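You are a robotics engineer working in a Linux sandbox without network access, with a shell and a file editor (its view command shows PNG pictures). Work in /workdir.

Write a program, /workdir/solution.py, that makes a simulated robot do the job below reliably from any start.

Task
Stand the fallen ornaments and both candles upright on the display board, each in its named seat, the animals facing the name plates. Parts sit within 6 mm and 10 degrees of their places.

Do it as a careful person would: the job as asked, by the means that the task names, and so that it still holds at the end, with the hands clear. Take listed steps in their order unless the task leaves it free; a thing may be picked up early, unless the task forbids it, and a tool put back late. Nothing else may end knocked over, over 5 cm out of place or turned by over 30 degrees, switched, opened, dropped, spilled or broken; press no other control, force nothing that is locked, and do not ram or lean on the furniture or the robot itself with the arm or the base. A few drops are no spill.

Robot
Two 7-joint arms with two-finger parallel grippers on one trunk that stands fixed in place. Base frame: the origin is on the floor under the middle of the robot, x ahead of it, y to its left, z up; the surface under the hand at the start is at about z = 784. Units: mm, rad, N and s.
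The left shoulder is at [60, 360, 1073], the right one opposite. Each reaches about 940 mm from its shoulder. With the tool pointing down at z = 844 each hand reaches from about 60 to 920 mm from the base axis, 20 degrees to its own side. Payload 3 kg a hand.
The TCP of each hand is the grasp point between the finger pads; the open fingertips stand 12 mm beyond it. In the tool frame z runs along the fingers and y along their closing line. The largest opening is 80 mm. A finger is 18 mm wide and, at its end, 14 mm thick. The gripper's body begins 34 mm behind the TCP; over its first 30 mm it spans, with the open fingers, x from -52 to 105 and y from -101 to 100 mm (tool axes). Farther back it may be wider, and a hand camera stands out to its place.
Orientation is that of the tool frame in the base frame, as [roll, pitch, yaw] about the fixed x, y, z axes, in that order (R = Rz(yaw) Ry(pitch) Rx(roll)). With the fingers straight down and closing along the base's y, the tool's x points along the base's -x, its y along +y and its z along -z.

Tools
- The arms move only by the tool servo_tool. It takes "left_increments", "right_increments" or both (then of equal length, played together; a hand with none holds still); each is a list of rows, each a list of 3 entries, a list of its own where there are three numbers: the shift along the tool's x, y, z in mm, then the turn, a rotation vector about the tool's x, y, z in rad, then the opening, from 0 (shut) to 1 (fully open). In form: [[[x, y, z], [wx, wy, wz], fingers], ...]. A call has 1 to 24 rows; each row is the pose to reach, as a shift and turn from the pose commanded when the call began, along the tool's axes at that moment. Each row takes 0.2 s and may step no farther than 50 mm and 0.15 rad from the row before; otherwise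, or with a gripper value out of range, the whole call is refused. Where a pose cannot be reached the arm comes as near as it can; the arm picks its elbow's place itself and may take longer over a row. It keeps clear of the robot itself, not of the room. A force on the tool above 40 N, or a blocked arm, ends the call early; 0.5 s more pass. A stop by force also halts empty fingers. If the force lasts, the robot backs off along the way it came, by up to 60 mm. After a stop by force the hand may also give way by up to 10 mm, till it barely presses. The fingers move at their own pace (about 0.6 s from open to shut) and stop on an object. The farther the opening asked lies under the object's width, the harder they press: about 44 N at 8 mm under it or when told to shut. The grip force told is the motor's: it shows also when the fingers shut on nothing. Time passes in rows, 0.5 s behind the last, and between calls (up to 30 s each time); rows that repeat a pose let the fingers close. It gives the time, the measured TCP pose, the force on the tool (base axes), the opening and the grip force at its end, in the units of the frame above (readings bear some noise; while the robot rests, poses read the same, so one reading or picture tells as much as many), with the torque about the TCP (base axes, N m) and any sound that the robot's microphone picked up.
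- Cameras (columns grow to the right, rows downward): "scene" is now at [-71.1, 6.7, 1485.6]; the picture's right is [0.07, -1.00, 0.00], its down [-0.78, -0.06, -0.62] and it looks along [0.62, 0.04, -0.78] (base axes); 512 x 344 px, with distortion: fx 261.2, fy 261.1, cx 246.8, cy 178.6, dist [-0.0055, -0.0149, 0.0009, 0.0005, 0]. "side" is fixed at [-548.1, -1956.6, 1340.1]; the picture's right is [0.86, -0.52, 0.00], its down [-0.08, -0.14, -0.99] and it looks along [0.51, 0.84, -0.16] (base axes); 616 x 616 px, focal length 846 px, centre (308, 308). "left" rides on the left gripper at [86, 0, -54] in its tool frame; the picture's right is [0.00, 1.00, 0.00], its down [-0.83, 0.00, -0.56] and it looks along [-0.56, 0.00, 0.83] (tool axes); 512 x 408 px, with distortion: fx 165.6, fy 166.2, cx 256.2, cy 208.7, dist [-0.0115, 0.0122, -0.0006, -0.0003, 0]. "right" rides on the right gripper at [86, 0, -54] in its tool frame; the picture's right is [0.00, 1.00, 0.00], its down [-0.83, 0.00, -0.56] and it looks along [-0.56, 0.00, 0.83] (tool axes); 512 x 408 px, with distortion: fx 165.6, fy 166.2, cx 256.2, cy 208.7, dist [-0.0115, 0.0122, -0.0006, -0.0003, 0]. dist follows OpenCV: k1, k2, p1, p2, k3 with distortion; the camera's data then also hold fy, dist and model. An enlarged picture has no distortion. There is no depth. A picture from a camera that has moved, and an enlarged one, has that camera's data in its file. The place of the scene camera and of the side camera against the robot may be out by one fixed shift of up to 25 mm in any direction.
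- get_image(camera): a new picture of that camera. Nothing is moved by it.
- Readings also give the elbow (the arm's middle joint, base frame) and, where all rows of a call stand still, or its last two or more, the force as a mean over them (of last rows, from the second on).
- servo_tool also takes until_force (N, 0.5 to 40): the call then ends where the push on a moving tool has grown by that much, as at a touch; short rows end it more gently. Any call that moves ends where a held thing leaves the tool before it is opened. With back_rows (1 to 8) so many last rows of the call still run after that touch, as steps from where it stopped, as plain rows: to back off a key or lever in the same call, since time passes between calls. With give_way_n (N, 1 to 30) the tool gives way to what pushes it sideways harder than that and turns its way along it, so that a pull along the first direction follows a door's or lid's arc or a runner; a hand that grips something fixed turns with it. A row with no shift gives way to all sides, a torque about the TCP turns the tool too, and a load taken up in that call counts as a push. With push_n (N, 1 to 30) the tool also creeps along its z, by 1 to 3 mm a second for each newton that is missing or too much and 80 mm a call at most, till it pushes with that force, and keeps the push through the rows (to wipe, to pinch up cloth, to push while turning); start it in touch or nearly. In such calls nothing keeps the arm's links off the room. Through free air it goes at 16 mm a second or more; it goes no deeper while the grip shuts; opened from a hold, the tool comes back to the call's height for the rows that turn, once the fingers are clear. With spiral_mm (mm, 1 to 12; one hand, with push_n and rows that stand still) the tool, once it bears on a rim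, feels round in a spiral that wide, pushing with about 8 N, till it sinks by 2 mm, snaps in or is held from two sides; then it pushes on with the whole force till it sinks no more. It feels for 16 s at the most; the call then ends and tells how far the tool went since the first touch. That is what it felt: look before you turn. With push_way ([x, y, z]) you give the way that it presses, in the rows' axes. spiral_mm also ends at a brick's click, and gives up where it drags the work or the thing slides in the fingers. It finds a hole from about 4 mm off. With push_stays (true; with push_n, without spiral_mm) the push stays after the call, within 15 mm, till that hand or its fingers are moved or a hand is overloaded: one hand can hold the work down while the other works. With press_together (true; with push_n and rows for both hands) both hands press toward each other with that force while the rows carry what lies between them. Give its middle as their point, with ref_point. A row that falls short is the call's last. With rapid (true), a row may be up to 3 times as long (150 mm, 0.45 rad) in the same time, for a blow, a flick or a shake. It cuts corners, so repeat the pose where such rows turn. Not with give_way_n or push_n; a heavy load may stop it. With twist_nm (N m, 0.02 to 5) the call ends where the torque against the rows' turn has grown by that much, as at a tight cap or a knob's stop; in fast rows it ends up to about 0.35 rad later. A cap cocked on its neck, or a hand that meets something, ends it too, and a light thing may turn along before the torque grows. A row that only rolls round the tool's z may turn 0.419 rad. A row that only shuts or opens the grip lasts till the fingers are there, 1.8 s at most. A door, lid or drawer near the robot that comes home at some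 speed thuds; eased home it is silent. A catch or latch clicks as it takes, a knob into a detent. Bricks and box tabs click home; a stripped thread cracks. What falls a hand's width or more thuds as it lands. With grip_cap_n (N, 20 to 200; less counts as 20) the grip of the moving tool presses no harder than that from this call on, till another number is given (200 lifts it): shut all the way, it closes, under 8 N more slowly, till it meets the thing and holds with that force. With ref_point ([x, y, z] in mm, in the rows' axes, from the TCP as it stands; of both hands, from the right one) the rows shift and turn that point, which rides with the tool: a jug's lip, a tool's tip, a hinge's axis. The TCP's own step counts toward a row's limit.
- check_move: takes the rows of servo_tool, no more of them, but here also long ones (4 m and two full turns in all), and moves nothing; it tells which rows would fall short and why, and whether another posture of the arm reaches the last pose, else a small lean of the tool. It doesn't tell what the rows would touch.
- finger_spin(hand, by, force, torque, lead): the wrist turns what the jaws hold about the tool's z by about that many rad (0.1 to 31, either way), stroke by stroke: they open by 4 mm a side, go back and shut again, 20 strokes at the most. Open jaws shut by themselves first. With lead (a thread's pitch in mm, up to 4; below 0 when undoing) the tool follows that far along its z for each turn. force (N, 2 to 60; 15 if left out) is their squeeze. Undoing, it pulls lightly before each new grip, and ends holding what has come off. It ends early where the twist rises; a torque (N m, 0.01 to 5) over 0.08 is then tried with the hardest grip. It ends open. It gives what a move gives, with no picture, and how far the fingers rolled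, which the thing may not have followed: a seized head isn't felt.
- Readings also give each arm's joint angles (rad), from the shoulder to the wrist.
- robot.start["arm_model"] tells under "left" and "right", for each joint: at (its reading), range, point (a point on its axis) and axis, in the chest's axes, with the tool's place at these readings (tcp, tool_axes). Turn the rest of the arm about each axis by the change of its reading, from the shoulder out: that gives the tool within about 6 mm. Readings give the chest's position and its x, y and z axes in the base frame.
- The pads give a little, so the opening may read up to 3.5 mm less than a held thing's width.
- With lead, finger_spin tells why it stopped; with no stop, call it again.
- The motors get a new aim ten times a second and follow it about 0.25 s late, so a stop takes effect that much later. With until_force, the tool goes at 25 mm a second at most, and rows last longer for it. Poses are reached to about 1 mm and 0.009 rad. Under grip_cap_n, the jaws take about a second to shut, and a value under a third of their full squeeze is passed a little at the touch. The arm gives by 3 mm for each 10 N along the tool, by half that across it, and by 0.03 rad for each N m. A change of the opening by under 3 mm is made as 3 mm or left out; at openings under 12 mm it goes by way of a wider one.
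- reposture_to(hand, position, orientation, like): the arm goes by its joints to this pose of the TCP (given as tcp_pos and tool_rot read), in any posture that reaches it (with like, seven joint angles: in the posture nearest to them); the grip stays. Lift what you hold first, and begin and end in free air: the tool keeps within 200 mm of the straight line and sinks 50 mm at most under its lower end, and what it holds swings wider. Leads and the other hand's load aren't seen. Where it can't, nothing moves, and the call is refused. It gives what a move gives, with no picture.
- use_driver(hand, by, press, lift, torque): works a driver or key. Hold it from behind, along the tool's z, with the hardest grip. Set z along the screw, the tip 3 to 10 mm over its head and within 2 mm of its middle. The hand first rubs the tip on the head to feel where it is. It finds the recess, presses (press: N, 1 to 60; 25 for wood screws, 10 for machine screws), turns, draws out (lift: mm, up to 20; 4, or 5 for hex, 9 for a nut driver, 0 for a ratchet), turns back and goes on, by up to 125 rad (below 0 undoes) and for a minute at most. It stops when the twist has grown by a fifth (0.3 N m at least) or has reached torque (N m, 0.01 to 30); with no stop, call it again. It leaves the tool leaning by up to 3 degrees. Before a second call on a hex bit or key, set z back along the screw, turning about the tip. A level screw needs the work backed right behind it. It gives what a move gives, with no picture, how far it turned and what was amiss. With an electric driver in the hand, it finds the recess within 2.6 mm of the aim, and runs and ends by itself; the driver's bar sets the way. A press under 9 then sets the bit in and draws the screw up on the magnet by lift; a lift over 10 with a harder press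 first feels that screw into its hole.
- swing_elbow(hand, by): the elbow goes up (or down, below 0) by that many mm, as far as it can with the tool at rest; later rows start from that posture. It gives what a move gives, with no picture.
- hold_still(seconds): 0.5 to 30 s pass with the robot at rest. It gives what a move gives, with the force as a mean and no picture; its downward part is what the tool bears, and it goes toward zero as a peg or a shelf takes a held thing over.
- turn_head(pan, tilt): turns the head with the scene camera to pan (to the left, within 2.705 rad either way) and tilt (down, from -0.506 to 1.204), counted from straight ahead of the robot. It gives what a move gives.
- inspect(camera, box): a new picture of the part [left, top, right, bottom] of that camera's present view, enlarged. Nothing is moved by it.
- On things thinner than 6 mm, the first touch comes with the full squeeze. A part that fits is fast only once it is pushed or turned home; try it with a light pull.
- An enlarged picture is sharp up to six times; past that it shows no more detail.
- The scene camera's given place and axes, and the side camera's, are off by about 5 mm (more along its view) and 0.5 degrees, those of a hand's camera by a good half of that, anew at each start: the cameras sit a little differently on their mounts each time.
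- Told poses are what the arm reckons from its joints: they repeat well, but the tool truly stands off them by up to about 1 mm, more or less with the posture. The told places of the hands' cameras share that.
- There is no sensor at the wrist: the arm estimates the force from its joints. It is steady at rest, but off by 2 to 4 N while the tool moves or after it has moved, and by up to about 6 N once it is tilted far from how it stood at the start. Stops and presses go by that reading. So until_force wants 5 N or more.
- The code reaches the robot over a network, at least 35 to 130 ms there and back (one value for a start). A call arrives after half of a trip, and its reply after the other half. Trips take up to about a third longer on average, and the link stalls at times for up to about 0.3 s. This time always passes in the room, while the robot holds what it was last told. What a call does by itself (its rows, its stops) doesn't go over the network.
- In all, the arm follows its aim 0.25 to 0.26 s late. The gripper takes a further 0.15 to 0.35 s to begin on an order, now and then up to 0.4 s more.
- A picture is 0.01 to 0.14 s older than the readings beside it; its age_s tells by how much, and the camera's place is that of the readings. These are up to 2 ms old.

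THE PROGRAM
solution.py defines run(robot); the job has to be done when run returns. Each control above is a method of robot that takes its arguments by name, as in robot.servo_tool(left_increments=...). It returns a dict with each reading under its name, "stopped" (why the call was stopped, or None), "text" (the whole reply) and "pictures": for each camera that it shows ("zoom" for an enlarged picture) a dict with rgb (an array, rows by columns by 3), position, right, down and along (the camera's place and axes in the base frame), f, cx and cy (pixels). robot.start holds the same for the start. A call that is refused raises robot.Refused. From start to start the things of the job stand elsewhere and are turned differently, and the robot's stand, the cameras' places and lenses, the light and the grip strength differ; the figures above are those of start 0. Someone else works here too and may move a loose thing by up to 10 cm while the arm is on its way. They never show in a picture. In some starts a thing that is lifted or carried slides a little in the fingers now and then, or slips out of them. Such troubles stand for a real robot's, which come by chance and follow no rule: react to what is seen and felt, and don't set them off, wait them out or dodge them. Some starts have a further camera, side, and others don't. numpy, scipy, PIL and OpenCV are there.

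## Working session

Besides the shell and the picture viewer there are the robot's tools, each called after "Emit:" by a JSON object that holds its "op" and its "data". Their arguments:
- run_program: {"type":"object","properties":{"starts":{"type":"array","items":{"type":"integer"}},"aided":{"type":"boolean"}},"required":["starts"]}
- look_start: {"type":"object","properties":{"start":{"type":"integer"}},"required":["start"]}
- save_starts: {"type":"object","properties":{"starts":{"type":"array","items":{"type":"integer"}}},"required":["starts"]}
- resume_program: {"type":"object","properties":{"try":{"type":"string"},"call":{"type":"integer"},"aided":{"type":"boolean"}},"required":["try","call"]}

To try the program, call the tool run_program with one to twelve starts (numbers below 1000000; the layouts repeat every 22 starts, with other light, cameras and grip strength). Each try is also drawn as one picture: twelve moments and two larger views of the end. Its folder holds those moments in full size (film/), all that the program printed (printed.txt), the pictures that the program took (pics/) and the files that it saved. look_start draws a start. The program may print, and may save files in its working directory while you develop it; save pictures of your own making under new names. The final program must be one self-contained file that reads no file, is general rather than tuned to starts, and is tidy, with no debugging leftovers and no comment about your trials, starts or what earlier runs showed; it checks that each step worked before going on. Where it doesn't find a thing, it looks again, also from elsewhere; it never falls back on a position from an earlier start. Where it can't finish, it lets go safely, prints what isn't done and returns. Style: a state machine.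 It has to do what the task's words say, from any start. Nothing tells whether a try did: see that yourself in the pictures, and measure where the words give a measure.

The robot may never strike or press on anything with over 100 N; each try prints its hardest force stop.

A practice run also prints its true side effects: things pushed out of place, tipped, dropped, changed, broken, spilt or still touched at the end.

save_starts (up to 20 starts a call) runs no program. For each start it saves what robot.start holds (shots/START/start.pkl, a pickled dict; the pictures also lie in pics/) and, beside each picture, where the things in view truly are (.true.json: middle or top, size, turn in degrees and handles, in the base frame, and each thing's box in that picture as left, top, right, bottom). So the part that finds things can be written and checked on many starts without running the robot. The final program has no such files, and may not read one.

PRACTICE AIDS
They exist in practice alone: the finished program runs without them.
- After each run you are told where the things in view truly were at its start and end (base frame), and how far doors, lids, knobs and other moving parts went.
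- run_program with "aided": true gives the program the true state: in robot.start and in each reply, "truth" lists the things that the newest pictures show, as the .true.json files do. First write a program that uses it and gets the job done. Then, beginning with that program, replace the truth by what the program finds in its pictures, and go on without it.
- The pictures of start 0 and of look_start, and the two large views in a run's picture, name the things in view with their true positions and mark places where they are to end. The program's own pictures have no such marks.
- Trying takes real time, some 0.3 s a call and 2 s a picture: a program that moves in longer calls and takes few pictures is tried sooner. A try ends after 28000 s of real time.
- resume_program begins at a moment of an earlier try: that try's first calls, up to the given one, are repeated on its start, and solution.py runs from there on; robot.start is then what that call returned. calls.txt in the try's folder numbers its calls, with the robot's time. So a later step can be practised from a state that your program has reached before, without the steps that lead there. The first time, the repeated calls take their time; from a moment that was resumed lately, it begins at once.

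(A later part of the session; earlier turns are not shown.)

```bash
cd /workdir && cat src/50_camera.py src/52_board.py src/54_finder.py
```

```text
# ------------------------------------------------------------------- cameras

# A tone is (brightness against the picture's median, redness, blueness), all logarithmic: mean and spread.
TABLE_TONE = np.array([0, 0.01, -0.11])
COLOURS = {
    "ochre": ((-0.3, 0.27, -0.75), (0.5, 0.08, 0.18)), "brown": ((-0.9, 0.43, -0.45), (0.4, 0.09, 0.13)),
    "gold": ((-0.1, 0.25, -0.68), (0.6, 0.12, 0.22)), "orange": ((-0.1, 0.76, -0.85), (0.5, 0.17, 0.2)),
    "green": ((-0.3, -0.42, -0.23), (0.45, 0.09, 0.09)), "slate": ((-0.35, -0.09, 0.05), (0.4, 0.045, 0.05)),
    "black": ((-1.3, -0.02, -0.02), (0.3, 0.07, 0.07)), "white": ((0.4, -0.04, -0.01), (0.45, 0.035, 0.04)),
    "grey": ((-0.4, -0.05, -0.01), (0.4, 0.035, 0.04)), "leaf": ((-0.7, -0.35, -0.6), (0.6, 0.2, 0.3)),
    "pale": ((0.5, 0.01, -0.1), (0.4, 0.06, 0.12))}
OUTWARD_MIXES = {"gold": (0, -1, 2), "pale": (0, 1, -2), "band": (-1, 0, 0), "foot": (-1, -1, 0)}
SURROUNDINGS = (
    ((0, 0.01, -0.1), (0.45, 0.035, 0.045)),      # table and tray
    ((-0.2, 0.22, -0.18), (0.4, 0.08, 0.07)),     # wood
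    ((-0.4, -0.2, -0.12), (0.4, 0.06, 0.05)),     # felt
    ((0.5, 0.08, -0.32), (0.4, 0.05, 0.08)),      # name plates
    ((0, 0, -0.2), (1.5, 0.8, 0.8)))              # anything else


def camera_frame(picture):
    axes = np.array([picture["right"], picture["down"], picture["along"]]).T
    return pose(Rotation.from_matrix(axes).as_matrix(), picture["position"])


class View:
    """An undistorted picture, with the parts of the robot that stood in its way."""

    def __init__(self, camera, picture, boxes, balls):
        self.camera, self.boxes, self.balls = camera, Boxes(boxes), balls
        self.told = camera_frame(picture)
        self.focal, self.middle = picture["f"], np.array([picture["cx"], picture["cy"]]) - 0.5
        self.size = np.array(picture["rgb"].shape[1::-1])
        red, green, blue = np.log(cv2.GaussianBlur(picture["rgb"].astype(np.float32), (0, 0), 0.8) + 10).transpose(2, 0, 1)
        self.tones = np.dstack([(red + green + blue) / 3, red - green, blue - green])
        self.tints = {}

    def tint(self, colour):
        """The chance that each pixel shows this colour and not the surroundings."""
        def likelihood(mean, spread):
            return np.exp(-0.5 * (((tones - mean) / spread) ** 2).sum(2)) / np.prod(spread)

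        if colour not in self.tints:
            tones = cv2.resize(self.tones, None, fx=0.5, fy=0.5, interpolation=cv2.INTER_AREA) - self.camera.cast
            tones[..., 0] -= np.median(tones[..., 0])
            tones = np.maximum(tones, (-1.4, -0.7, -0.9))
            own = likelihood(*COLOURS[colour])
            chance = own / (own + sum(likelihood(*other) for other in SURROUNDINGS))
            self.tints[colour] = cv2.resize(chance.astype(np.float32), tuple(self.size))
        return self.tints[colour]

    @property
    def frame(self):
        return self.told @ self.camera.error

    @property
    def eye(self):
        return self.frame[:3, 3]

    @property
    def distance(self):
        """About how far off the table is in the middle of the picture."""
        return (self.eye[2] - TABLE_HEIGHT - 20) / max(-self.frame[2, 2], 0.4)

    def pixels(self, points):
        seen = apply(inverse(self.frame), points.reshape(-1, 3))
        pixels = seen[:, :2] / np.maximum(seen[:, 2:], 1e-3) * self.focal + self.middle
        return pixels.reshape(points.shape[:-1] + (2,))

    def inside(self, points):
        pixels = self.pixels(points)
        return ((pixels > 1) & (pixels < self.size - 2)).all(-1)

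    def sample(self, image, points):
        """The image's values at a grid of points (rows, columns, 3)."""
        pixels = np.clip(self.pixels(points), -9, 9999).astype(np.float32)
        return cv2.remap(image, pixels[..., 0], pixels[..., 1], cv2.INTER_LINEAR, borderMode=cv2.BORDER_REPLICATE)

    def sees(self, points, screens=()):
        """Which points are in the picture and hidden neither by the robot nor by the given balls."""
        flat, eye = points.reshape(-1, 3), self.eye
        hidden = screened(eye, flat, np.vstack([self.balls, *screens])) | self.boxes.cut(eye, flat, 1.5)
        return (self.inside(flat) & ~hidden).reshape(points.shape[:-1])

    def edges(self, points, normals, reach, mixes):
        """How far along each normal the nearest clear edge lies, and how clear it is (0 to 1).

        Only a rise of a point's mix of the tones counts; where the mix is all zero, any change does.
        """
        pixel = np.linalg.norm(points - self.eye, axis=1).mean() / self.focal
        step = max(0.2, pixel / 2)
        count = math.ceil(reach / step) + 4
        offsets = np.arange(-count, count + 1) * step
        rays = points[:, None] + normals[:, None] * offsets[:, None]
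        slopes = ndimage.gaussian_filter1d(self.sample(self.tones, rays), 2, axis=1, order=1) * 5
        strength = np.where(mixes.any(1)[:, None], np.maximum(np.einsum("nsk,nk->ns", slopes, mixes), 0),
                            np.linalg.norm(slopes * (1, 2.5, 2), axis=2))
        best = (strength * np.exp(-0.5 * (offsets / reach) ** 2))[:, 4:-4].argmax(1) + 4
        before, peak, after = (strength[np.arange(len(points)), best + k] for k in (-1, 0, 1))
        found = offsets[best] + step * np.clip(0.5 * (before - after) / np.minimum(before - 2 * peak + after, -1e-9), -1, 1)
        usable = self.inside(rays[:, [0, -1]]).all(1) & (np.abs(found) < reach)
        return found, np.minimum(peak / 0.15, 1) * usable


class Camera:
    """The head's camera or a hand's, with the error of its mount as far as that is known."""

    def __init__(self, cell, name):
        self.cell, self.name, self.hand = cell, name, cell.hands.get(name)
        self.error, self.cast, self.anchor = np.eye(4), np.zeros(3), None
        self.adopt(cell.robot.start["pictures"][name])

    def adopt(self, picture):
        self.mount = inverse(self.hand.tool) @ camera_frame(picture) if self.hand else camera_frame(picture)
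        self.focal, self.middle = picture["f"], np.array([picture["cx"], picture["cy"]])
        self.size = np.array(picture["rgb"].shape[1::-1])

    @property
    def frame(self):
        return (self.hand.tool @ self.mount if self.hand else self.mount) @ self.error

    def look(self, balls=None):
        """An enlarged picture of the given balls, or the whole picture."""
        low, high = np.zeros(2), self.size
        if balls is not None:
            balls = move_balls(inverse(self.frame), np.array(balls, float).reshape(-1, 4))
            rim = (balls[:, None, :3] + balls[:, None, 3:] * np.vstack([np.eye(3), -np.eye(3)])).reshape(-1, 3)
            pixels = np.clip(rim[:, :2] / np.maximum(rim[:, 2:], 5) * self.focal + self.middle, 0, self.size)
            half = self.size * max(1 / 12, (np.ptp(pixels, axis=0) / self.size).max() / 2)
            middle = np.clip((pixels.min(0) + pixels.max(0)) / 2, half, self.size - half)
            low, high = middle - half, middle + half
        reply = self.cell.call("inspect", camera=self.name, box=[int(round(edge)) for edge in (*low, *high)])
        boxes, balls = [], []
        for hand in self.cell.hands.values():
            gripper = Gripper.at(hand.width)
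            boxes += (gripper.in_view if hand is self.hand else gripper.boxes).moved(hand.tool)
            balls += hand.solid(gripper=False)[1]
        return View(self, reply["pictures"]["zoom"], boxes, np.vstack(balls))


def sensitivity(frame, points, normals):
    """How far each point moves along its normal for a small twist in the given frame."""
    normals = normals @ frame[:3, :3]
    return np.hstack([normals, np.cross(apply(inverse(frame), points), normals)])


def robust(offsets, clearness, reach, worth):
    """Weights for the edges of one picture, which together count as so many independent ones."""
    weights = clearness / (1 + (offsets / (0.35 * reach)) ** 2)
    return np.sqrt(weights * min(1.0, worth / max(weights.sum(), 1e-9)))


# --------------------------------------------------------- finding the board

WOOD_RISES, LIGHT_FALLS = np.array([0, 2.0, 0]), np.array([-0.6, 0, 0])


def border(centre, half, is_round=False):
    """Points on the border of a rectangle or circle of the board, with their outward normals."""
    if is_round:
        angles = np.arange(40) * math.pi / 20
        normals = np.column_stack([np.cos(angles), np.sin(angles), 0 * angles])
        return centre + normals * half[0], normals
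    sides = [(normal, along * t) for normal, along in ((X, Y), (-X, Y), (Y, X), (-Y, X)) for t in np.linspace(-0.84, 0.84, 11)]
    normals, spread = np.array(sides).transpose(1, 0, 2)
    return centre + (normals + spread) * (*half, 0), normals


def board_edges(board, eye, seats=SEATS):
    """Borders of the name plates and of the felt that shows in the seats: points, normals and kinds of edge."""
    points, normals, kinds = [], [], []
    for seat in seats:
        rim, outward = border(seat.centre, seat.half, seat.round)
        wall_shows = ((apply(inverse(board), eye) - rim) * outward).sum(1) < 0
        plate, around = border(np.array([PLATE_X, seat.centre[1], PLATE_Z]), PLATE_HALF)
        points += [rim - np.outer(wall_shows, Z * FELT_DEPTH), plate]
        normals += [outward, around]
        kinds += [WOOD_RISES] * len(rim) + [LIGHT_FALLS] * len(plate)
    points, normals = apply(board, np.vstack(points)), np.vstack(normals) @ board[:3, :3].T
    return points, unit(np.cross(np.cross(Z, normals), eye - points)), np.array(kinds)


def match_board(view, near, reach, yaws, cell_size):
    """The board's frame where its drawing fits the picture best, and the correlation there."""
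    def grid(half):
        x, y = np.meshgrid(*[np.arange(-n, n + 1) * cell_size for n in (half // cell_size)], indexing="ij")
        return np.dstack([x, y, 0 * x])

    drawn = grid(BOARD_HALF + 14)
    drawing = np.zeros(drawn.shape[:2] + (2,), np.float32)
    drawing[(np.abs(drawn[..., :2]) < BOARD_HALF).all(2)] = (0.4, 0.2)
    for seat in SEATS:
        offset = (drawn - seat.centre)[..., :2] / seat.half
        drawing[np.linalg.norm(offset, 2 if seat.round else np.inf, axis=2) < 1] = (-0.2, 0)
        drawing[(np.abs(drawn[..., :2] - (PLATE_X, seat.centre[1])) < PLATE_HALF).all(2)] = (0.1, 0.35)
    ground, best = grid(BOARD_HALF + 14 + reach), (-1, None)
    for yaw in yaws:
        frame = near @ pose(turn(Z, yaw))
        points = apply(frame, ground.reshape(-1, 3)).reshape(ground.shape)
        seen = view.inside(points).astype(np.float32)
        tones = view.sample(view.tones, points)
        tones = np.dstack([tones[..., 1], -tones[..., 2] - 0.1]) * seen[..., None]
        product, energy, drawn_energy = (cv2.matchTemplate(a, b, cv2.TM_CCORR) for a, b in (
            (tones, drawing), ((tones ** 2).sum(2), np.ones_like(drawing[..., 0])), (seen, (drawing ** 2).sum(2))))
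        scores = product / np.sqrt(np.abs(energy * drawn_energy) + 0.01 * (drawing ** 2).sum() ** 2)
        row, column = np.unravel_index(scores.argmax(), scores.shape)
        if scores.max() > best[0]:
            best = scores.max(), frame @ pose(None, ground[row, column] - drawn[0, 0])
    return best[1], best[0]


def calibrate(board, views, board_play, camera_play, screens=()):
    """Fits the board's frame and the cameras' errors to the edges in all views.

    A play says how far (mm, then rad) each is expected to be off. Returns the board and the share of edges met.
    """
    cameras = list(dict.fromkeys(view.camera for view in views))
    before = [camera.error for camera in cameras]
    plays = np.concatenate([board_play] + [camera_play] * len(cameras) + [(0.6,) * 3 + (0.0003,) * 3] * len(views))
    first, change = board, np.zeros(len(plays))
    for reach in (8, 5, 3, 2, 2, 1.5):
        rows, wanted, met = [np.diag(1 / plays)], [-change / plays], []
        for number, view in enumerate(views):
            points, normals, kinds = board_edges(board, view.eye)
            seen = view.sees(points, screens)
            if seen.sum() < 12:
                continue
            points, normals = points[seen], normals[seen]
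            offsets, clearness = view.edges(points, normals, reach, kinds[seen])
            row = np.zeros((len(points), len(plays)))
            row[:, :6] = sensitivity(board, points, normals)
            own = 6 * (1 + len(cameras) + number)
            for column in (6 + 6 * cameras.index(view.camera), own):
                row[:, column:column + 6] = -sensitivity(view.frame, points, normals)
            offsets -= row[:, own:own + 6] @ change[own:own + 6]
            weights = robust(offsets, clearness, reach, 80) / 0.3
            rows.append(row * weights[:, None])
            wanted.append(offsets * weights)
            met.append((clearness > 0.5) & (np.abs(offsets) < 1))
        change += np.linalg.lstsq(np.vstack(rows), np.concatenate(wanted), rcond=None)[0]
        board = first @ twist(change[:6])
        for camera, error, part in zip(cameras, before, change[6:].reshape(-1, 6)):
            camera.error = error @ twist(part)
    return board, np.concatenate(met).mean() if met else 0.0


# -------------------------------------------------------- finding the things

LYING_PLAY = np.array([30, 30, 2.5, 0.1, 0.1, 0.5])
STANDING_PLAY = np.array([30, 30, 2.0, 0.004, 0.004, 0.5])
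HELD_PLAY = np.array([4, 1.5, 4, 0.08, 0.15, 0.08])
SEATED_PLAY = np.array([5, 5, 3, 0.06, 0.06, 0.15])
GOOD, SURE, DOUBTFUL = 0.7, 0.5, 0.42
NEAR_SEARCH, WIDE_SEARCH = (6, 4, 3, 2, 1.5, 1.2), (12, 9, 6, 4, 3, 2, 1.5, 1.2)


def fit(shape, guess, views, play, screens=(), reaches=NEAR_SEARCH, pivot=None):
    """Moves a thing from the guess until its outline lies on the edges in the views.

    The play says how far it may be off along and about the axes of the pivot (mm, then rad), which
    is its centre unless given. Each view may be shifted a little too, the head's more than a hand's.
    """
    plays = np.concatenate([play] + [[0.5 if view.camera.hand else 2.5] * 3 for view in views])
    pivot = pose(None, apply(guess, shape.centre)) if pivot is None else pivot
    axes, frame, change = pivot[:3, :3], guess, np.zeros(len(plays))
    for reach in reaches:
        rows, wanted = [np.diag(1 / plays)], [-change / plays]
        for number, view in enumerate(views):
            own = slice(6 + 3 * number, 9 + 3 * number)
            points, normals, mixes = visible_outline(shape, shifted(frame, change[own]), view, screens)
            if len(points) > 10:
                offsets, clearness = view.edges(points, normals, reach, mixes)
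                weights = robust(offsets, clearness, reach, 40) / (0.1 + np.linalg.norm(points[0] - view.eye) / 700)
                row = np.zeros((len(points), len(plays)))
                row[:, :6], row[:, own] = sensitivity(shifted(pivot, axes @ change[:3] + change[own]), points, normals), normals
                rows.append(row * weights[:, None])
                wanted.append(offsets * weights)
        change += np.linalg.lstsq(np.vstack(rows), np.concatenate(wanted), rcond=None)[0]
        frame = pivot @ twist(change[:6]) @ inverse(pivot) @ guess
    return tool_pose(frame[:3, 3], frame[:3, 2], guess[:3, 1]) if shape.discs else frame


def is_upright(frame):
    return frame[2, 2] > math.cos(12 * DEG)


def levelled(frame):
    """The nearest pose that stands exactly upright."""
    return tool_pose(frame[:3, 3], Z, frame[:3, 1])


def fit_resting(shape, guess, views, screens, reaches=NEAR_SEARCH):
    guess, play = (levelled(guess), STANDING_PLAY) if is_upright(guess) else (guess, LYING_PLAY)
    return fit(shape, guess, views, play, screens, reaches)


def visible_outline(shape, frame, view, screens):
    if np.linalg.norm(apply(frame, shape.centre) - view.eye) < shape.radius + 5:
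        return np.zeros((3, 0, 3))
    points, normals, kinds = shape.outline(frame, view.eye)
    if shape.leafy and is_upright(frame):
        kinds = np.where(apply(inverse(frame), points)[:, 2] < 4, "foot", kinds)
    leaves = move_balls(frame, shape.foliage)
    seen = view.sees(points, [*screens, leaves]) & ~view.camera.cell.in_board(points)
    return points[seen], normals[seen], np.array([OUTWARD_MIXES.get(kind, (0, 0, 0)) for kind in kinds[seen]]).reshape(-1, 3)


def agreement(shape, frame, view, screens=()):
    """How well the picture bears out a pose, from 0 to 1: by edges on the outline and by colour within it."""
    points, normals, mixes = visible_outline(shape, frame, view, screens)
    if len(points) < 25:
        return 0.0
    slack = max(0.8, np.linalg.norm(points[0] - view.eye) / view.focal)
    offsets, clearness = view.edges(points, normals, 3 * slack, mixes)
    on_edges = np.mean(np.minimum(1, 1.5 * clearness) * np.exp(-0.5 * (offsets / slack) ** 2))
    return float((0.65 * on_edges + 0.35 * colour_match(shape, frame, view, screens, on_edges)) * min(1, len(points) / 70))


def colour_match(shape, frame, view, screens, otherwise):
    """How well the shape's sign colour fills the parts that should have it, and keeps to them."""
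    centre, cell_size = apply(frame, shape.centre), shape.radius / 25
    if shape.leafy:
        leaves = apply(frame, shape.foliage[:, :3])
        leaves = leaves[view.sees(leaves)]
        return min(1, 1.5 * view.sample(view.tint(shape.sign), leaves[None]).mean()) if len(leaves) else otherwise
    sight, distance = looking(view.eye, centre), np.linalg.norm(centre - view.eye)
    drawing = sketch(shape, inverse(sight) @ frame, distance / cell_size, 35)
    plane = picture_plane(sight, distance, cell_size, 35)
    seen = view.sees(plane, screens) & ndimage.binary_dilation(drawing, iterations=6)
    own = np.isin(drawing, [number + 1 for number, (colour, _) in enumerate(shape.parts) if colour == shape.sign]) & seen
    if own.sum() < 30:
        return otherwise
    tint = view.sample(view.tint(shape.sign), plane)
    return math.sqrt(min(1, 1.6 * tint[own].mean())) * (tint[own].sum() + 1) / (tint[seen].sum() + 1)


def picture_plane(sight, distance, cell_size, half):
    """A square grid of points across a sight line."""
    steps = np.arange(-half, half + 1) * cell_size
    plane = np.dstack([*np.meshgrid(steps, steps), np.full((len(steps),) * 2, distance)])
    return apply(sight, plane.reshape(-1, 3)).reshape(plane.shape)


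def spots(view, shape):
    """Sight lines to the places where the picture has the shape's sign colour, the strongest first."""
    size = 0.3 * view.focal * (150 if shape.leafy else shape.least_width) / view.distance
    chance = cv2.GaussianBlur(cv2.resize(view.tint(shape.sign), None, fx=0.25, fy=0.25, interpolation=cv2.INTER_AREA), (0, 0), size / 4)
    peaks = np.argwhere((chance == ndimage.maximum_filter(chance, int(size) + 3)) & (chance > 0.15))
    peaks = peaks[np.argsort(-chance[tuple(peaks.T)])]
    rays = np.column_stack([(peaks[:, ::-1] * 4 + 1.5 - view.middle) / view.focal, np.ones(len(peaks))])
    return unit(rays) @ view.frame[:3, :3].T


def slopes_doubled(image, full):
    """Edge directions with doubled angles, so that their sense does not count; edges of 'full' strength give 1."""
    across, down = (cv2.Sobel(image, cv2.CV_32F, *way).reshape(image.shape[:2] + (-1,)) / 8 for way in ((1, 0), (0, 1)))
    doubled = np.dstack([(across ** 2 - down ** 2).sum(2), (2 * across * down).sum(2)])
    return doubled / (np.linalg.norm(doubled, axis=2, keepdims=True) + full ** 2)


def sketch(shape, local, scale, half):
    """Draws the thing as seen along z: for each pixel, the number of the part that shows (0 for none)."""
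    corners = shape.silhouettes(local, 16)[0]
    pieces = [(one[:, 2].mean(), number + 1, one) for number, one in enumerate(corners)]
    pieces += [(0, len(corners) + 2, rim) for rim in shape.disc_rims(local, np.zeros(3))]
    circle = np.array([(math.cos(angle), math.sin(angle), 0) for angle in np.arange(10) * math.pi / 5])
    pieces += [(ball[2], len(corners) + 1, ball[:3] + circle * ball[3]) for ball in move_balls(local, shape.foliage)]
    drawing = np.zeros((2 * half + 1,) * 2, np.uint8)
    for _, number, one in sorted(pieces, key=lambda piece: -piece[0]):
        pixels = one[:, :2] / np.maximum(one[:, 2:], 5) * scale + half
        cv2.fillConvexPoly(drawing, (pixels * 8).astype(np.int32), number, shift=3)
    return drawing


def slid(frame, anchor, eye, ray, normal):
    """The pose slid across the plane with this normal until its point 'anchor' lies on the sight line."""
    point = apply(frame, anchor)
    return shifted(frame, eye + ray * ((point - eye) @ normal) / (ray @ normal) - point)


def best_matches(view, shape, frames, anchor, normal, screens, count):
    """Slides each pose to where its sketch matches the picture, and returns those that match best.

    The poses start with their anchors on one sight line.
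    """
    leafy = shape.leafy
    cell_size, slack = (4.0, 20) if leafy else (2.0, 13)
    half = int((np.linalg.norm(shape.balls[:, :3] - anchor, axis=1) + shape.balls[:, 3]).max() / cell_size) + 5
    middle = apply(np.array(frames), anchor).mean(0)
    sight, distance = looking(view.eye, middle), np.linalg.norm(middle - view.eye)
    plane = picture_plane(sight, distance, cell_size, half + slack)
    seen = view.sees(plane, screens).astype(np.float32)
    blur = max(0.5, 0.4 * cell_size * view.focal / distance)
    colours = [colour for colour, _ in shape.parts] + [shape.sign] + ["pale"] * bool(shape.discs)
    tints = {colour: view.sample(cv2.GaussianBlur(view.tint(colour), (0, 0), blur), plane) for colour in set(colours)}
    gains = {colour: (tint - 0.35) * seen * (1 if colour == shape.sign else 0.4) for colour, tint in tints.items()}
    tones = view.sample(cv2.GaussianBlur(view.tones, (0, 0), blur), plane) * np.float32((1, 2.5, 2))
    slopes = slopes_doubled(tones, 0.06) * seen[..., None]
    numbers = {colour: np.array([False] + [one == colour for one in colours], np.float32) for colour in gains}
    found = []
    for frame in frames:
        drawing = sketch(shape, inverse(sight) @ frame, distance / cell_size, half)
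        body = ((drawing > 0) & (drawing != len(shape.parts) + 1)).astype(np.float32)
        contour = slopes_doubled(cv2.GaussianBlur(body, (0, 0), 0.9), 0.15)
        scores = cv2.matchTemplate(slopes, contour, cv2.TM_CCORR) * (6 if leafy else 1)
        for colour, gain in gains.items():
            scores += cv2.matchTemplate(gain, numbers[colour][drawing], cv2.TM_CCORR)
        row, column = np.unravel_index(scores.argmax(), scores.shape)
        found.append((scores.max(), slid(frame, anchor, view.eye, plane[row + half, column + half] - view.eye, normal)))
    chosen = []
    for _, frame in sorted(found, key=lambda one: -one[0]):
        if len(chosen) < count and all(departs(frame, other, 8, 14, shape.centre) for other in chosen):
            chosen.append(frame)
    return chosen


def resting_guesses(view, shape, place, ground, screens):
    """The ways for the thing to lie about this place that match the picture best."""
    frames = [slid(shape.resting(turn(Z, yaw) @ rest, Z * ground), shape.sign_centre, view.eye, place - view.eye, Z)
              for rest in shape.rests
              for yaw in range(0, 360 // (shape.folds if abs(rest[2, 2]) > 0.99 and not shape.leafy else 1), 10)]
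    return best_matches(view, shape, frames, shape.sign_centre, Z, screens, 6)


def fit_held(shape, believed, pads, views, screens):
    """The pose of a held thing in two views, from the side and along the fingers. A far slide needs better proof."""
    def tried(guess, reaches):
        frame = fit(shape, guess, views, HELD_PLAY, screens, reaches, pads)
        score = np.average([agreement(shape, frame, view, screens) for view in views], weights=(1 if shape.leafy else 2, 1))
        return score - np.dot(difference(believed, frame, gripped), (0.003, 0.0015)), frame

    gripped = apply(inverse(believed), pads[:3, 3])
    found = [(0.33, believed), tried(believed, NEAR_SEARCH), tried(believed, WIDE_SEARCH)]
    if max(score for score, _ in found) < GOOD:
        frames = [pads @ pose(turn(Y, swing)) @ inverse(pads) @ believed for swing in range(-40, 41, 8)]
        if abs(unit(views[0].eye - pads[:3, 3]) @ pads[:3, 1]) > 0.3:
            found += [tried(guess, NEAR_SEARCH) for guess in best_matches(views[0], shape, frames, gripped, pads[:3, 1], screens, 3)]
        found += [tried(guess, NEAR_SEARCH) for guess in (frames[4], frames[6])]
    return max(found, key=lambda one: one[0])[1]
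```

```bash
cd /workdir && cat src/60_cell.py src/62_reach.py src/64_survey.py src/66_search.py
```

```text
# ------------------------------------------------------- what the robot knows

class Thing:
    """One thing of the job. Its pose is None while it is held or has not been found."""

    def __init__(self, name):
        self.name, self.shape = name, SHAPES[name]
        self.pose = self.picked_at = self.seat = None
        self.picks = self.shifts = self.setbacks = 0

    @property
    def balls(self):
        return move_balls(self.pose, self.shape.balls)

    @property
    def centre(self):
        return apply(self.pose, self.shape.centre)


class Cell:
    """The robot with its latest readings, and the places of everything round it."""

    def __init__(self, robot):
        self.robot, self.readings = robot, dict(robot.start)
        self.hands = {name: Hand(self, name) for name in HANDS}
        self.cameras = {name: Camera(self, name) for name in HANDS + ("scene",)}
        self.things = [Thing(name) for name in ORDER]
        self.freshener = None
        self.board = None

    def call(self, control, **arguments):
        try:
            reply = getattr(self.robot, control)(**arguments)
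        except self.robot.Refused as refusal:
            raise Refusal(f"{control} was refused: {refusal}") from None
        self.readings.update(reply)
        return reply

    def park_hands(self):
        """Takes both hands out of the way, first the one that came last."""
        for hand in sorted(self.hands.values(), key=lambda hand: -hand.travelled):
            hand.park()

    def on_board(self, points):
        return (np.abs(apply(inverse(self.board), points)[..., :2]) < BOARD_HALF).all(-1)

    def in_board(self, points):
        return self.on_board(points) & (points[:, 2] < self.board[2, 3] + 1)

    def on_table(self, point):
        place = apply(inverse(self.board), point)[:2]
        return any((place > low).all() and (place < high).all() for low, high in TABLE_TOP)

    def ground(self, point):
        """About the height of what a thing at this place lies on."""
        return self.board[2, 3] - (2 if self.on_board(point) else BOARD_THICKNESS - 2)

    def placed(self, without=None):
        return [thing for thing in self.things if thing.pose is not None and thing is not without]

    def free_seats(self, thing):
        taken = [other.seat for other in self.things if other is not thing]
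        return [seat for seat in SEATS if seat.name == thing.name and seat not in taken]

    def screens(self, without=None):
        """The balls of everything that stands on the table."""
        freshener = [] if self.freshener is None else [move_balls(self.freshener, FRESHENER)]
        return [thing.balls for thing in self.placed(without)] + freshener

    def obstacles(self, hand=None, without=None, parked=False, more=()):
        """The room and the placed things, and for a given hand the other arm, as it stands or parked."""
        boxes = [(self.board, low, high) for low, high in FURNITURE] + [(np.eye(4), *ROBOT_STAND), *more]
        balls = [one + (0, 0, 0, 2) for one in self.screens(without)]
        if self.freshener is None:
            boxes.append((self.board, *BEHIND_BOARD))
        if hand:
            other_boxes, other_balls = hand.other.solid(hand.other.home if parked else None)
            boxes, balls = boxes + other_boxes, balls + other_balls
        return Obstacles(boxes, balls)


# ------------------------------------------------------------------ reaching

class Reach:
    """A hand's way to a goal: through free air to the entry, and straight on from there.

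    The planners add what it is for: the thing's place at the goal, the grasp on it and its purpose,
    the seat, or the other hand's reach to take the thing over.
    """

    def __init__(self, hand, way, joints, cost, number):
        self.hand, self.entry, self.goal = hand, way[0], way[-1]
        self.joints, self.cost, self.number = joints, cost, number
        self.place = self.grasp = self.purpose = self.seat = self.takes = None

    def enter(self):
        self.hand.travel(self.joints[0], self.entry)


def crowding(gaps, least, ample):
    """What it costs to pass this close to something; under the least gap it cannot be done."""
    return np.where(gaps < least, np.inf, 2 * (np.maximum(0, ample - gaps) / (ample - least)) ** 2)


def reaches(hand, ways, costs, obstacles, limit=192):
    """Yields those of the ways (n, k, 4, 4) that the arm can follow, roughly the cheapest first."""
    order, waiting = np.argsort(costs)[:min(limit, np.isfinite(costs).sum())], []
    while len(order):
        batch, order = order[:24], order[24:]
        joints, effort = hand.arm.postures(ways[batch, -1])
        links = hand.arm.outline(joints.reshape(-1, 7))[1]
        effort += crowding(obstacles.ball_gap(links), 10, 45).reshape(effort.shape)
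        effort += costs[batch, None] + 0.06 * np.abs(joints - hand.joints).sum(2)
        effort += 3 * (np.abs(joints[:, :, None] - hand.shunned).max(3) < 0.4).sum(2)
        for number, postures, efforts in zip(batch, joints, effort):
            waiting += [(efforts[k], number, postures[k]) for k in np.argsort(efforts)[:min(3, np.isfinite(efforts).sum())]]
        waiting.sort(key=lambda one: one[0])
        while waiting and (not len(order) or waiting[0][0] < costs[order[0]] + 1):
            cost, number, posture = waiting.pop(0)
            path = hand.arm.follow(posture, ways[number])
            if path is None:
                continue
            tools, links = hand.arm.outline(path)
            own = ball_gaps(move_balls(tools, np.vstack([Gripper.at(OPENING).points, WRIST_BALLS])), hand.arm.column)
            if obstacles.ball_gap(links).min() > 8 and own.min() > 20:
                waiting = [one for one in waiting if one[1] != number]
                yield Reach(hand, ways[number], path, cost, number)


def viewpoints(hand, target, attitudes, distances):
    """Tool poses from which the hand's camera looks at the target; an attitude is (yaw, lean)."""
    mount = hand.cell.cameras[hand.name].mount
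    tools = [hanging((0, 0, 0), yaw, lean) for yaw, lean in attitudes]
    return np.array([shifted(tool, target - apply(tool @ mount, Z * distance)) for distance in distances for tool in tools])


def plan_view(hand, points, distance, obstacles, screens, toll, leans):
    """A reach for a clear view of the points. The toll gives the costs of the ways (n, 3) from them to the eye."""
    target = points.mean(0)
    tools = viewpoints(hand, target, itertools.product(range(0, 360, 20), leans), (distance, distance + 60, distance + 130))
    eyes = apply(tools, hand.cell.cameras[hand.name].mount[:3, 3])
    costs = crowding(obstacles.hand_gap(tools, hand.width), 20, 45) + np.linalg.norm(eyes - target, axis=1) / 120
    costs += toll(unit(eyes - target)) + [6 * screens.hide(eye, points).mean() for eye in eyes]
    return next(reaches(hand, tools[:, None], costs, obstacles), None)


def plan_look(hand, points, distance, earlier=(), subject=None):
    """A reach for a view from above, and from another side than the earlier eyes had."""
    def toll(ways):
        apart = np.arccos(np.clip(ways @ unit(np.reshape(earlier, (-1, 3)) - points.mean(0)).T, -1, 1)) / DEG
        return np.maximum(0, 0.7 - ways[:, 2]) * 4 + np.maximum(0, 50 - apart).sum(1) / 12

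    cell = hand.cell
    leaves = [move_balls(subject.pose, subject.shape.foliage)] if subject else []
    screens = Obstacles([(np.eye(4), *ROBOT_STAND)], [hand.arm.column, *cell.screens(subject), *leaves])
    return plan_view(hand, points, distance, cell.obstacles(hand, parked=True), screens, toll, (0, 20, -20, 40))


def plan_watch(holder, goal):
    """A reach for the other hand to watch from the side while the holder sets its load down and draws back."""
    cell, shape, tools = holder.cell, holder.load.shape, np.array([shifted(goal, Z * 16), goal, backed(goal, 35), backed(goal, 70)])
    path, room = holder.arm.follow(holder.joints, tools), cell.obstacles(holder.other)
    if path is None:
        return None
    solids = [holder.solid(joints, holder.grasp.opening) for joints in path]
    obstacles = Obstacles(room.boxes.boxes + [box for boxes, _ in solids for box in boxes],
                          [room.balls] + [one for _, balls in solids for one in balls])
    frame = tools[0] @ inverse(holder.grasp.tool)
    screens = Obstacles(solids[0][0], holder.solid(path[0], gripper=False)[1] + cell.screens() + [move_balls(frame, shape.foliage)])
    return plan_view(holder.other, shape.landmarks(frame), 200, obstacles, screens,
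                     lambda ways: 5 * (1 - np.abs(ways @ goal[:3, 1])), (0, 15, 30, 42))


# ---------------------------------------------------- looking round the table

BOARD_PLAY = (30, 30, 3, 0.0002, 0.0002, 0.05)
NEARBY_PLAY = (2, 2, 0.5, 0.0002, 0.0002, 0.003)
FIXED = (0.01,) * 3 + (0.00001,) * 3


def spot_board(cell):
    """Finds the board roughly with the head's camera. If that fails, the head turns and the hands draw back."""
    scene, (pan, tilt) = cell.cameras["scene"], cell.readings["head pan, tilt"]
    for draw_back in (False, True):
        for hand in cell.hands.values() if draw_back else ():
            hand.line(shifted(hand.tool, (min(0, 300 - hand.tool[0, 3]), 0, max(0, 1080 - hand.tool[2, 3]))), touch=TOUCH_N)
        for aside in (0, 0.35, -0.35):
            if abs(cell.readings["head pan, tilt"][0] - pan - aside) > 0.05:
                cell.call("turn_head", pan=pan + aside, tilt=tilt)
                scene.adopt(cell.call("get_image", camera="scene")["pictures"]["scene"])
            near = pose(None, (550, 0, TABLE_HEIGHT + BOARD_THICKNESS))
            board, score = match_board(scene.look(), near, 300, range(-24, 25, 3), 5)
            if score > 0.6:
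                return board
    raise Trouble("the display board is not to be seen")


def board_balls(board, ys, radius):
    return move_balls(board, np.array([(0, y, 0, radius) for y in ys], float))


def measure_cast(view, board):
    """The camera's colour cast, from the bare table in front of the board."""
    points = apply(board, [(x, y, -BOARD_THICKNESS) for x in range(-150, -80, 10) for y in range(-330, 331, 15)])
    points = points[view.sees(points)]
    if len(points) > 15:
        view.camera.cast[1:] = np.clip(np.median(view.sample(view.tones, points[None])[0], 0) - TABLE_TONE, -0.12, 0.12)[1:]


def board_views(hand):
    """Pictures of the board from several sides, taken with the hand's camera."""
    cell, views = hand.cell, []
    side = math.copysign(110, hand.arm.shoulder[1])
    for yaw, lean in ((0, 0), (0, 25), (80, 0), (170, -15), (-80, 0)):
        attitudes = [(yaw + more, lean) for more in (0, 15, -15)]
        tools = np.vstack([viewpoints(hand, apply(cell.board, (x, side, 0)), attitudes, (230, 270, 320)) for x in (-10, -70)])
        obstacles = cell.obstacles(hand)
        costs = crowding(obstacles.hand_gap(tools, hand.width), 25, 45) + np.arange(len(tools)) / 10
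        reach = next(reaches(hand, tools[:, None], costs, obstacles), None)
        if reach:
            reach.enter()
            views.append(cell.cameras[hand.name].look(board_balls(cell.board, (side - 130, side + 130), 100)))
            if len(views) == 1:
                board, score = match_board(views[0], cell.board, 60, range(-4, 5), 3)
                cell.board = board if score > 0.5 else cell.board
                measure_cast(views[0], cell.board)
    return views


def align_cameras(cell):
    """Finds the board exactly, and by it the errors in the mounts of all three cameras."""
    scene = cell.cameras["scene"]
    cell.board = spot_board(cell)
    views = []
    for hand in cell.hands.values():
        hand.other.park()
        views += board_views(hand)
        hand.park()
    cell.board, met = calibrate(cell.board, views, BOARD_PLAY, (4, 4, 4, 0.007, 0.007, 0.007), cell.screens())
    if met < 0.6:
        raise Trouble("the hands' cameras do not make out the board")
    whole = scene.look(board_balls(cell.board, (-300, 300), 130))
    seen, _ = match_board(whole, cell.board, 70, range(-3, 4), 3)
    scene.error = inverse(scene.mount) @ shifted(scene.frame, (cell.board - seen)[:3, 3])
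    views = [scene.look(board_balls(cell.board, (y,), 100)) for y in (-220, 0, 220)]
    calibrate(cell.board, views, FIXED, (15, 15, 15, 0.009, 0.009, 0.009), cell.screens())
    measure_cast(whole, cell.board)


MOST_SETBACKS = 6
SEARCH_ORDER = ("flowers", "tiger", "spray", "candle", "lion", "panda", "rhino")


def zoom_on(camera, shape, frame):
    """An enlarged picture of a thing."""
    pot_alone = shape.leafy and camera.hand
    view = camera.look([(*apply(frame, Z * 40), 100) if pot_alone else (*apply(frame, shape.centre), shape.radius + 35)])
    return anchored(camera, view, shape, frame)


def anchored(camera, view, shape, frame):
    """The view set true by the board's edges, or where none show, by those last seen from about here."""
    cell, told = camera.cell, view.told
    if cell.on_board(frame[:3, 3]):
        if camera.anchor and not departs(camera.anchor[0], told, 90, 15):
            view.told = camera.anchor[1] @ told
        board, met = calibrate(cell.board, [view], NEARBY_PLAY, FIXED, cell.screens() + [move_balls(frame, shape.balls)])
        if met > 0.6:
            view.told = cell.board @ inverse(board) @ view.told
            camera.anchor = (told, view.told @ inverse(told)) if camera.hand else None
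    return view


def overview(cell):
    corners = [(x, y, 30, 150) for x in (-220, 300) for y in (-330, 330)] + [(345, 0, 150, 80)]
    return cell.cameras["scene"].look(move_balls(cell.board, np.array(corners, float)))


def spot_freshener(cell, view):
    """Finds the air freshener, a tall pale can behind the board that the hands must keep clear of."""
    probes = [((0, 27 * side, z), (0, 49 * side, z), 0.1) for side in (1, -1) for z in range(15, 200, 20)]
    probes += [((-12, y, z), (-out, y, 0), 0.08) for y in (-12, 0, 12) for z, out in ((6, 20), (14, 28))]
    probes += [((26, y, 208), (56, y, 212), 0.17) for y in (-12, 0, 12)]
    inner, outer, weights = (np.array(column, float) for column in zip(*probes))
    places = apply(cell.board, [(x, y, -BOARD_THICKNESS) for x in range(100, 386, 5) for y in range(-330, 351, 5)])
    ahead = unit((places - view.eye) * (1, 1, 0))
    axes = np.stack([ahead, np.cross(Z, ahead), np.broadcast_to(Z, ahead.shape)], 1)
    inner, outer, paleness = places[:, None] + inner @ axes, places[:, None] + outer @ axes, view.tones @ np.float32((1, -2, 3))
    scores = (np.clip(view.sample(paleness, inner) - view.sample(paleness, outer), -0.4, 0.4) * view.inside(outer)) @ weights
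    for thing in cell.placed():
        scores[cdist(places, apply(thing.pose, thing.shape.spheres[:, :3])).min(1) < 35] = 0
    best = (scores > scores.max() - 0.08) & (np.linalg.norm(places - places[scores.argmax()], axis=1) < 40)
    if scores.max() > 0.8:
        cell.freshener = pose(cell.board[:3, :3], places[best].mean(0))


def sightings(cell, thing, view):
    """Places on the table where the picture has the thing's colour and no other thing is known."""
    shape, places = thing.shape, []
    others = np.vstack([(0, 0, -1e4, 0)] + [move_balls(other.pose, other.shape.balls[other.shape.balls[:, 3] < 17])
                                            for other in cell.placed(thing)])
    height = cell.board[2, 3] + (80 if shape.leafy else 5)
    for ray in spots(view, shape):
        place = view.eye + ray * (height - view.eye[2]) / min(ray[2], -0.05)
        if cell.on_table(place + shape.leafy * 60 * unit(cell.board[:3, 3] - place)) and view.sees(place[None], [others])[0]:
            places.append(place)
    return places


def identify(cell, thing, view, place):
    """How the thing would best lie about this place to explain the picture: (agreement, pose)."""
    shape, screens, found = thing.shape, cell.screens(thing), [(0.0, None)]
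    place = next((seen for seen in sightings(cell, thing, view) if np.linalg.norm(seen - place) < shape.radius + 10), place)
    for guess in resting_guesses(view, shape, place, cell.ground(place), screens):
        guess = shifted(guess, Z * (cell.ground(apply(guess, shape.centre)) - cell.ground(place)))
        for reaches in (NEAR_SEARCH, WIDE_SEARCH):
            frame = fit_resting(shape, guess, [view], screens, reaches)
            if all(np.linalg.norm(apply(frame, shape.centre) - other.centre) > 28 for other in cell.placed(thing)):
                found.append((agreement(shape, frame, view, screens), frame))
    return max(found, key=lambda one: one[0])


def search(cell, thing, view):
    """Looks for the thing in a wide picture, and more closely wherever that has its colour."""
    found = [(SURE, None)]
    for place in sightings(cell, thing, view)[:4]:
        close = view.camera.look([(*place, thing.shape.radius + 45)])
        found.append(identify(cell, thing, close, place))
        if found[-1][0] > GOOD:
            break
    thing.pose = max(found, key=lambda one: one[0])[1]


def confirm(cell, thing, view):
    """Checks that the thing is still where it was. If it has been moved, its pose is renewed or dropped."""
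    shape, screens = thing.shape, cell.screens(thing)
    for closely in (False, True):
        view = zoom_on(view.camera, shape, thing.pose) if closely else view
        frame = fit_resting(shape, thing.pose, [view], screens)
        score = agreement(shape, frame, view, screens)
        if score > SURE and not departs(frame, thing.pose, 9, 12, shape.centre):
            return
    if view.sees(shape.outline(thing.pose, view.eye)[0], screens).mean() > 0.45:
        thing.pose, thing.seat = frame if score > GOOD else None, None


def sweep(cell, missing):
    """Looks for things that the head does not see from above each part of the table."""
    for x, y in itertools.product((-170, 60, 260), (-240, 0, 240)):
        hand = cell.hands["left" if y > 0 else "right"]
        if any(thing.pose is None for thing in missing):
            hand.other.park()
            reach = plan_look(hand, apply(cell.board, [(x, y, 0)]), 330)
            if reach:
                reach.enter()
                view = cell.cameras[hand.name].look([(*apply(cell.board, (x, y, 0)), 220)])
                for thing in missing:
                    if thing.pose is None:
                        search(cell, thing, view)
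    for thing in missing:
        thing.setbacks += 2 * (thing.pose is None)


def survey(cell):
    """Brings the places of all things up to date, with both hands out of the way."""
    cell.park_hands()
    view = overview(cell)
    for thing in cell.placed():
        confirm(cell, thing, view)
    for thing in sorted(cell.things, key=lambda thing: SEARCH_ORDER.index(thing.name)):
        if thing.pose is None:
            search(cell, thing, view)
    spot_freshener(cell, view)
    sweep(cell, [thing for thing in cell.things if thing.pose is None and thing.setbacks < MOST_SETBACKS])


def locate(cell, thing, views):
    """Fits a thing that rests somewhere to the views, the newest first. Older ones count as far as that one bears them out."""
    shape, screens = thing.shape, cell.screens(thing)
    frames = [fit_resting(shape, thing.pose, views[:1], screens, reaches) for reaches in (NEAR_SEARCH, WIDE_SEARCH)]
    frames += [fit_resting(shape, nearest(seat.poses(cell.board), thing.pose), views[:1], screens)
               for seat in cell.free_seats(thing) if difference(seat.poses(cell.board)[0], thing.pose)[0] < 40]
    found = [(agreement(shape, frame, views[0], screens), frame) for frame in frames]
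    if max(score for score, _ in found) < GOOD and not shape.leafy:
        score, frame = identify(cell, thing, views[0], thing.centre)
        found.append((score - 0.1, frame))
    score, frame = max(found, key=lambda one: one[0])
    if score < DOUBTFUL:
        thing.pose = thing.seat = None
        search(cell, thing, views[0].camera.look())
        raise Trouble(f"the {thing.name} is not where it was")
    for count in range(len(views), 1, -1):
        joint = [fit_resting(shape, guess, views[:count], screens, reaches)
                 for guess, reaches in ((thing.pose, NEAR_SEARCH), (frame, NEAR_SEARCH), (frame, WIDE_SEARCH))]
        scores = np.array([[agreement(shape, one, view, screens) for view in views[:count]] for one in joint])
        best = scores.sum(1).argmax()
        if scores[best, 0] > score - 0.06:
            frame = joint[best]
            break
    thing.pose = frame


def examine(cell, thing):
    """Takes a close look at the thing with a hand's camera. Returns the views that it was fitted to."""
    shape = thing.shape
    views = [zoom_on(cell.cameras["scene"], shape, thing.pose)]
    for hand in sorted(cell.hands.values(), key=lambda hand: np.linalg.norm(hand.arm.shoulder - thing.centre)):
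        reach = plan_look(hand, shape.landmarks(thing.pose), 200, [views[0].eye], thing)
        if reach:
            hand.other.park()
            reach.enter()
            views.insert(0, zoom_on(cell.cameras[hand.name], shape, thing.pose))
            break
    locate(cell, thing, views)
    return views
```

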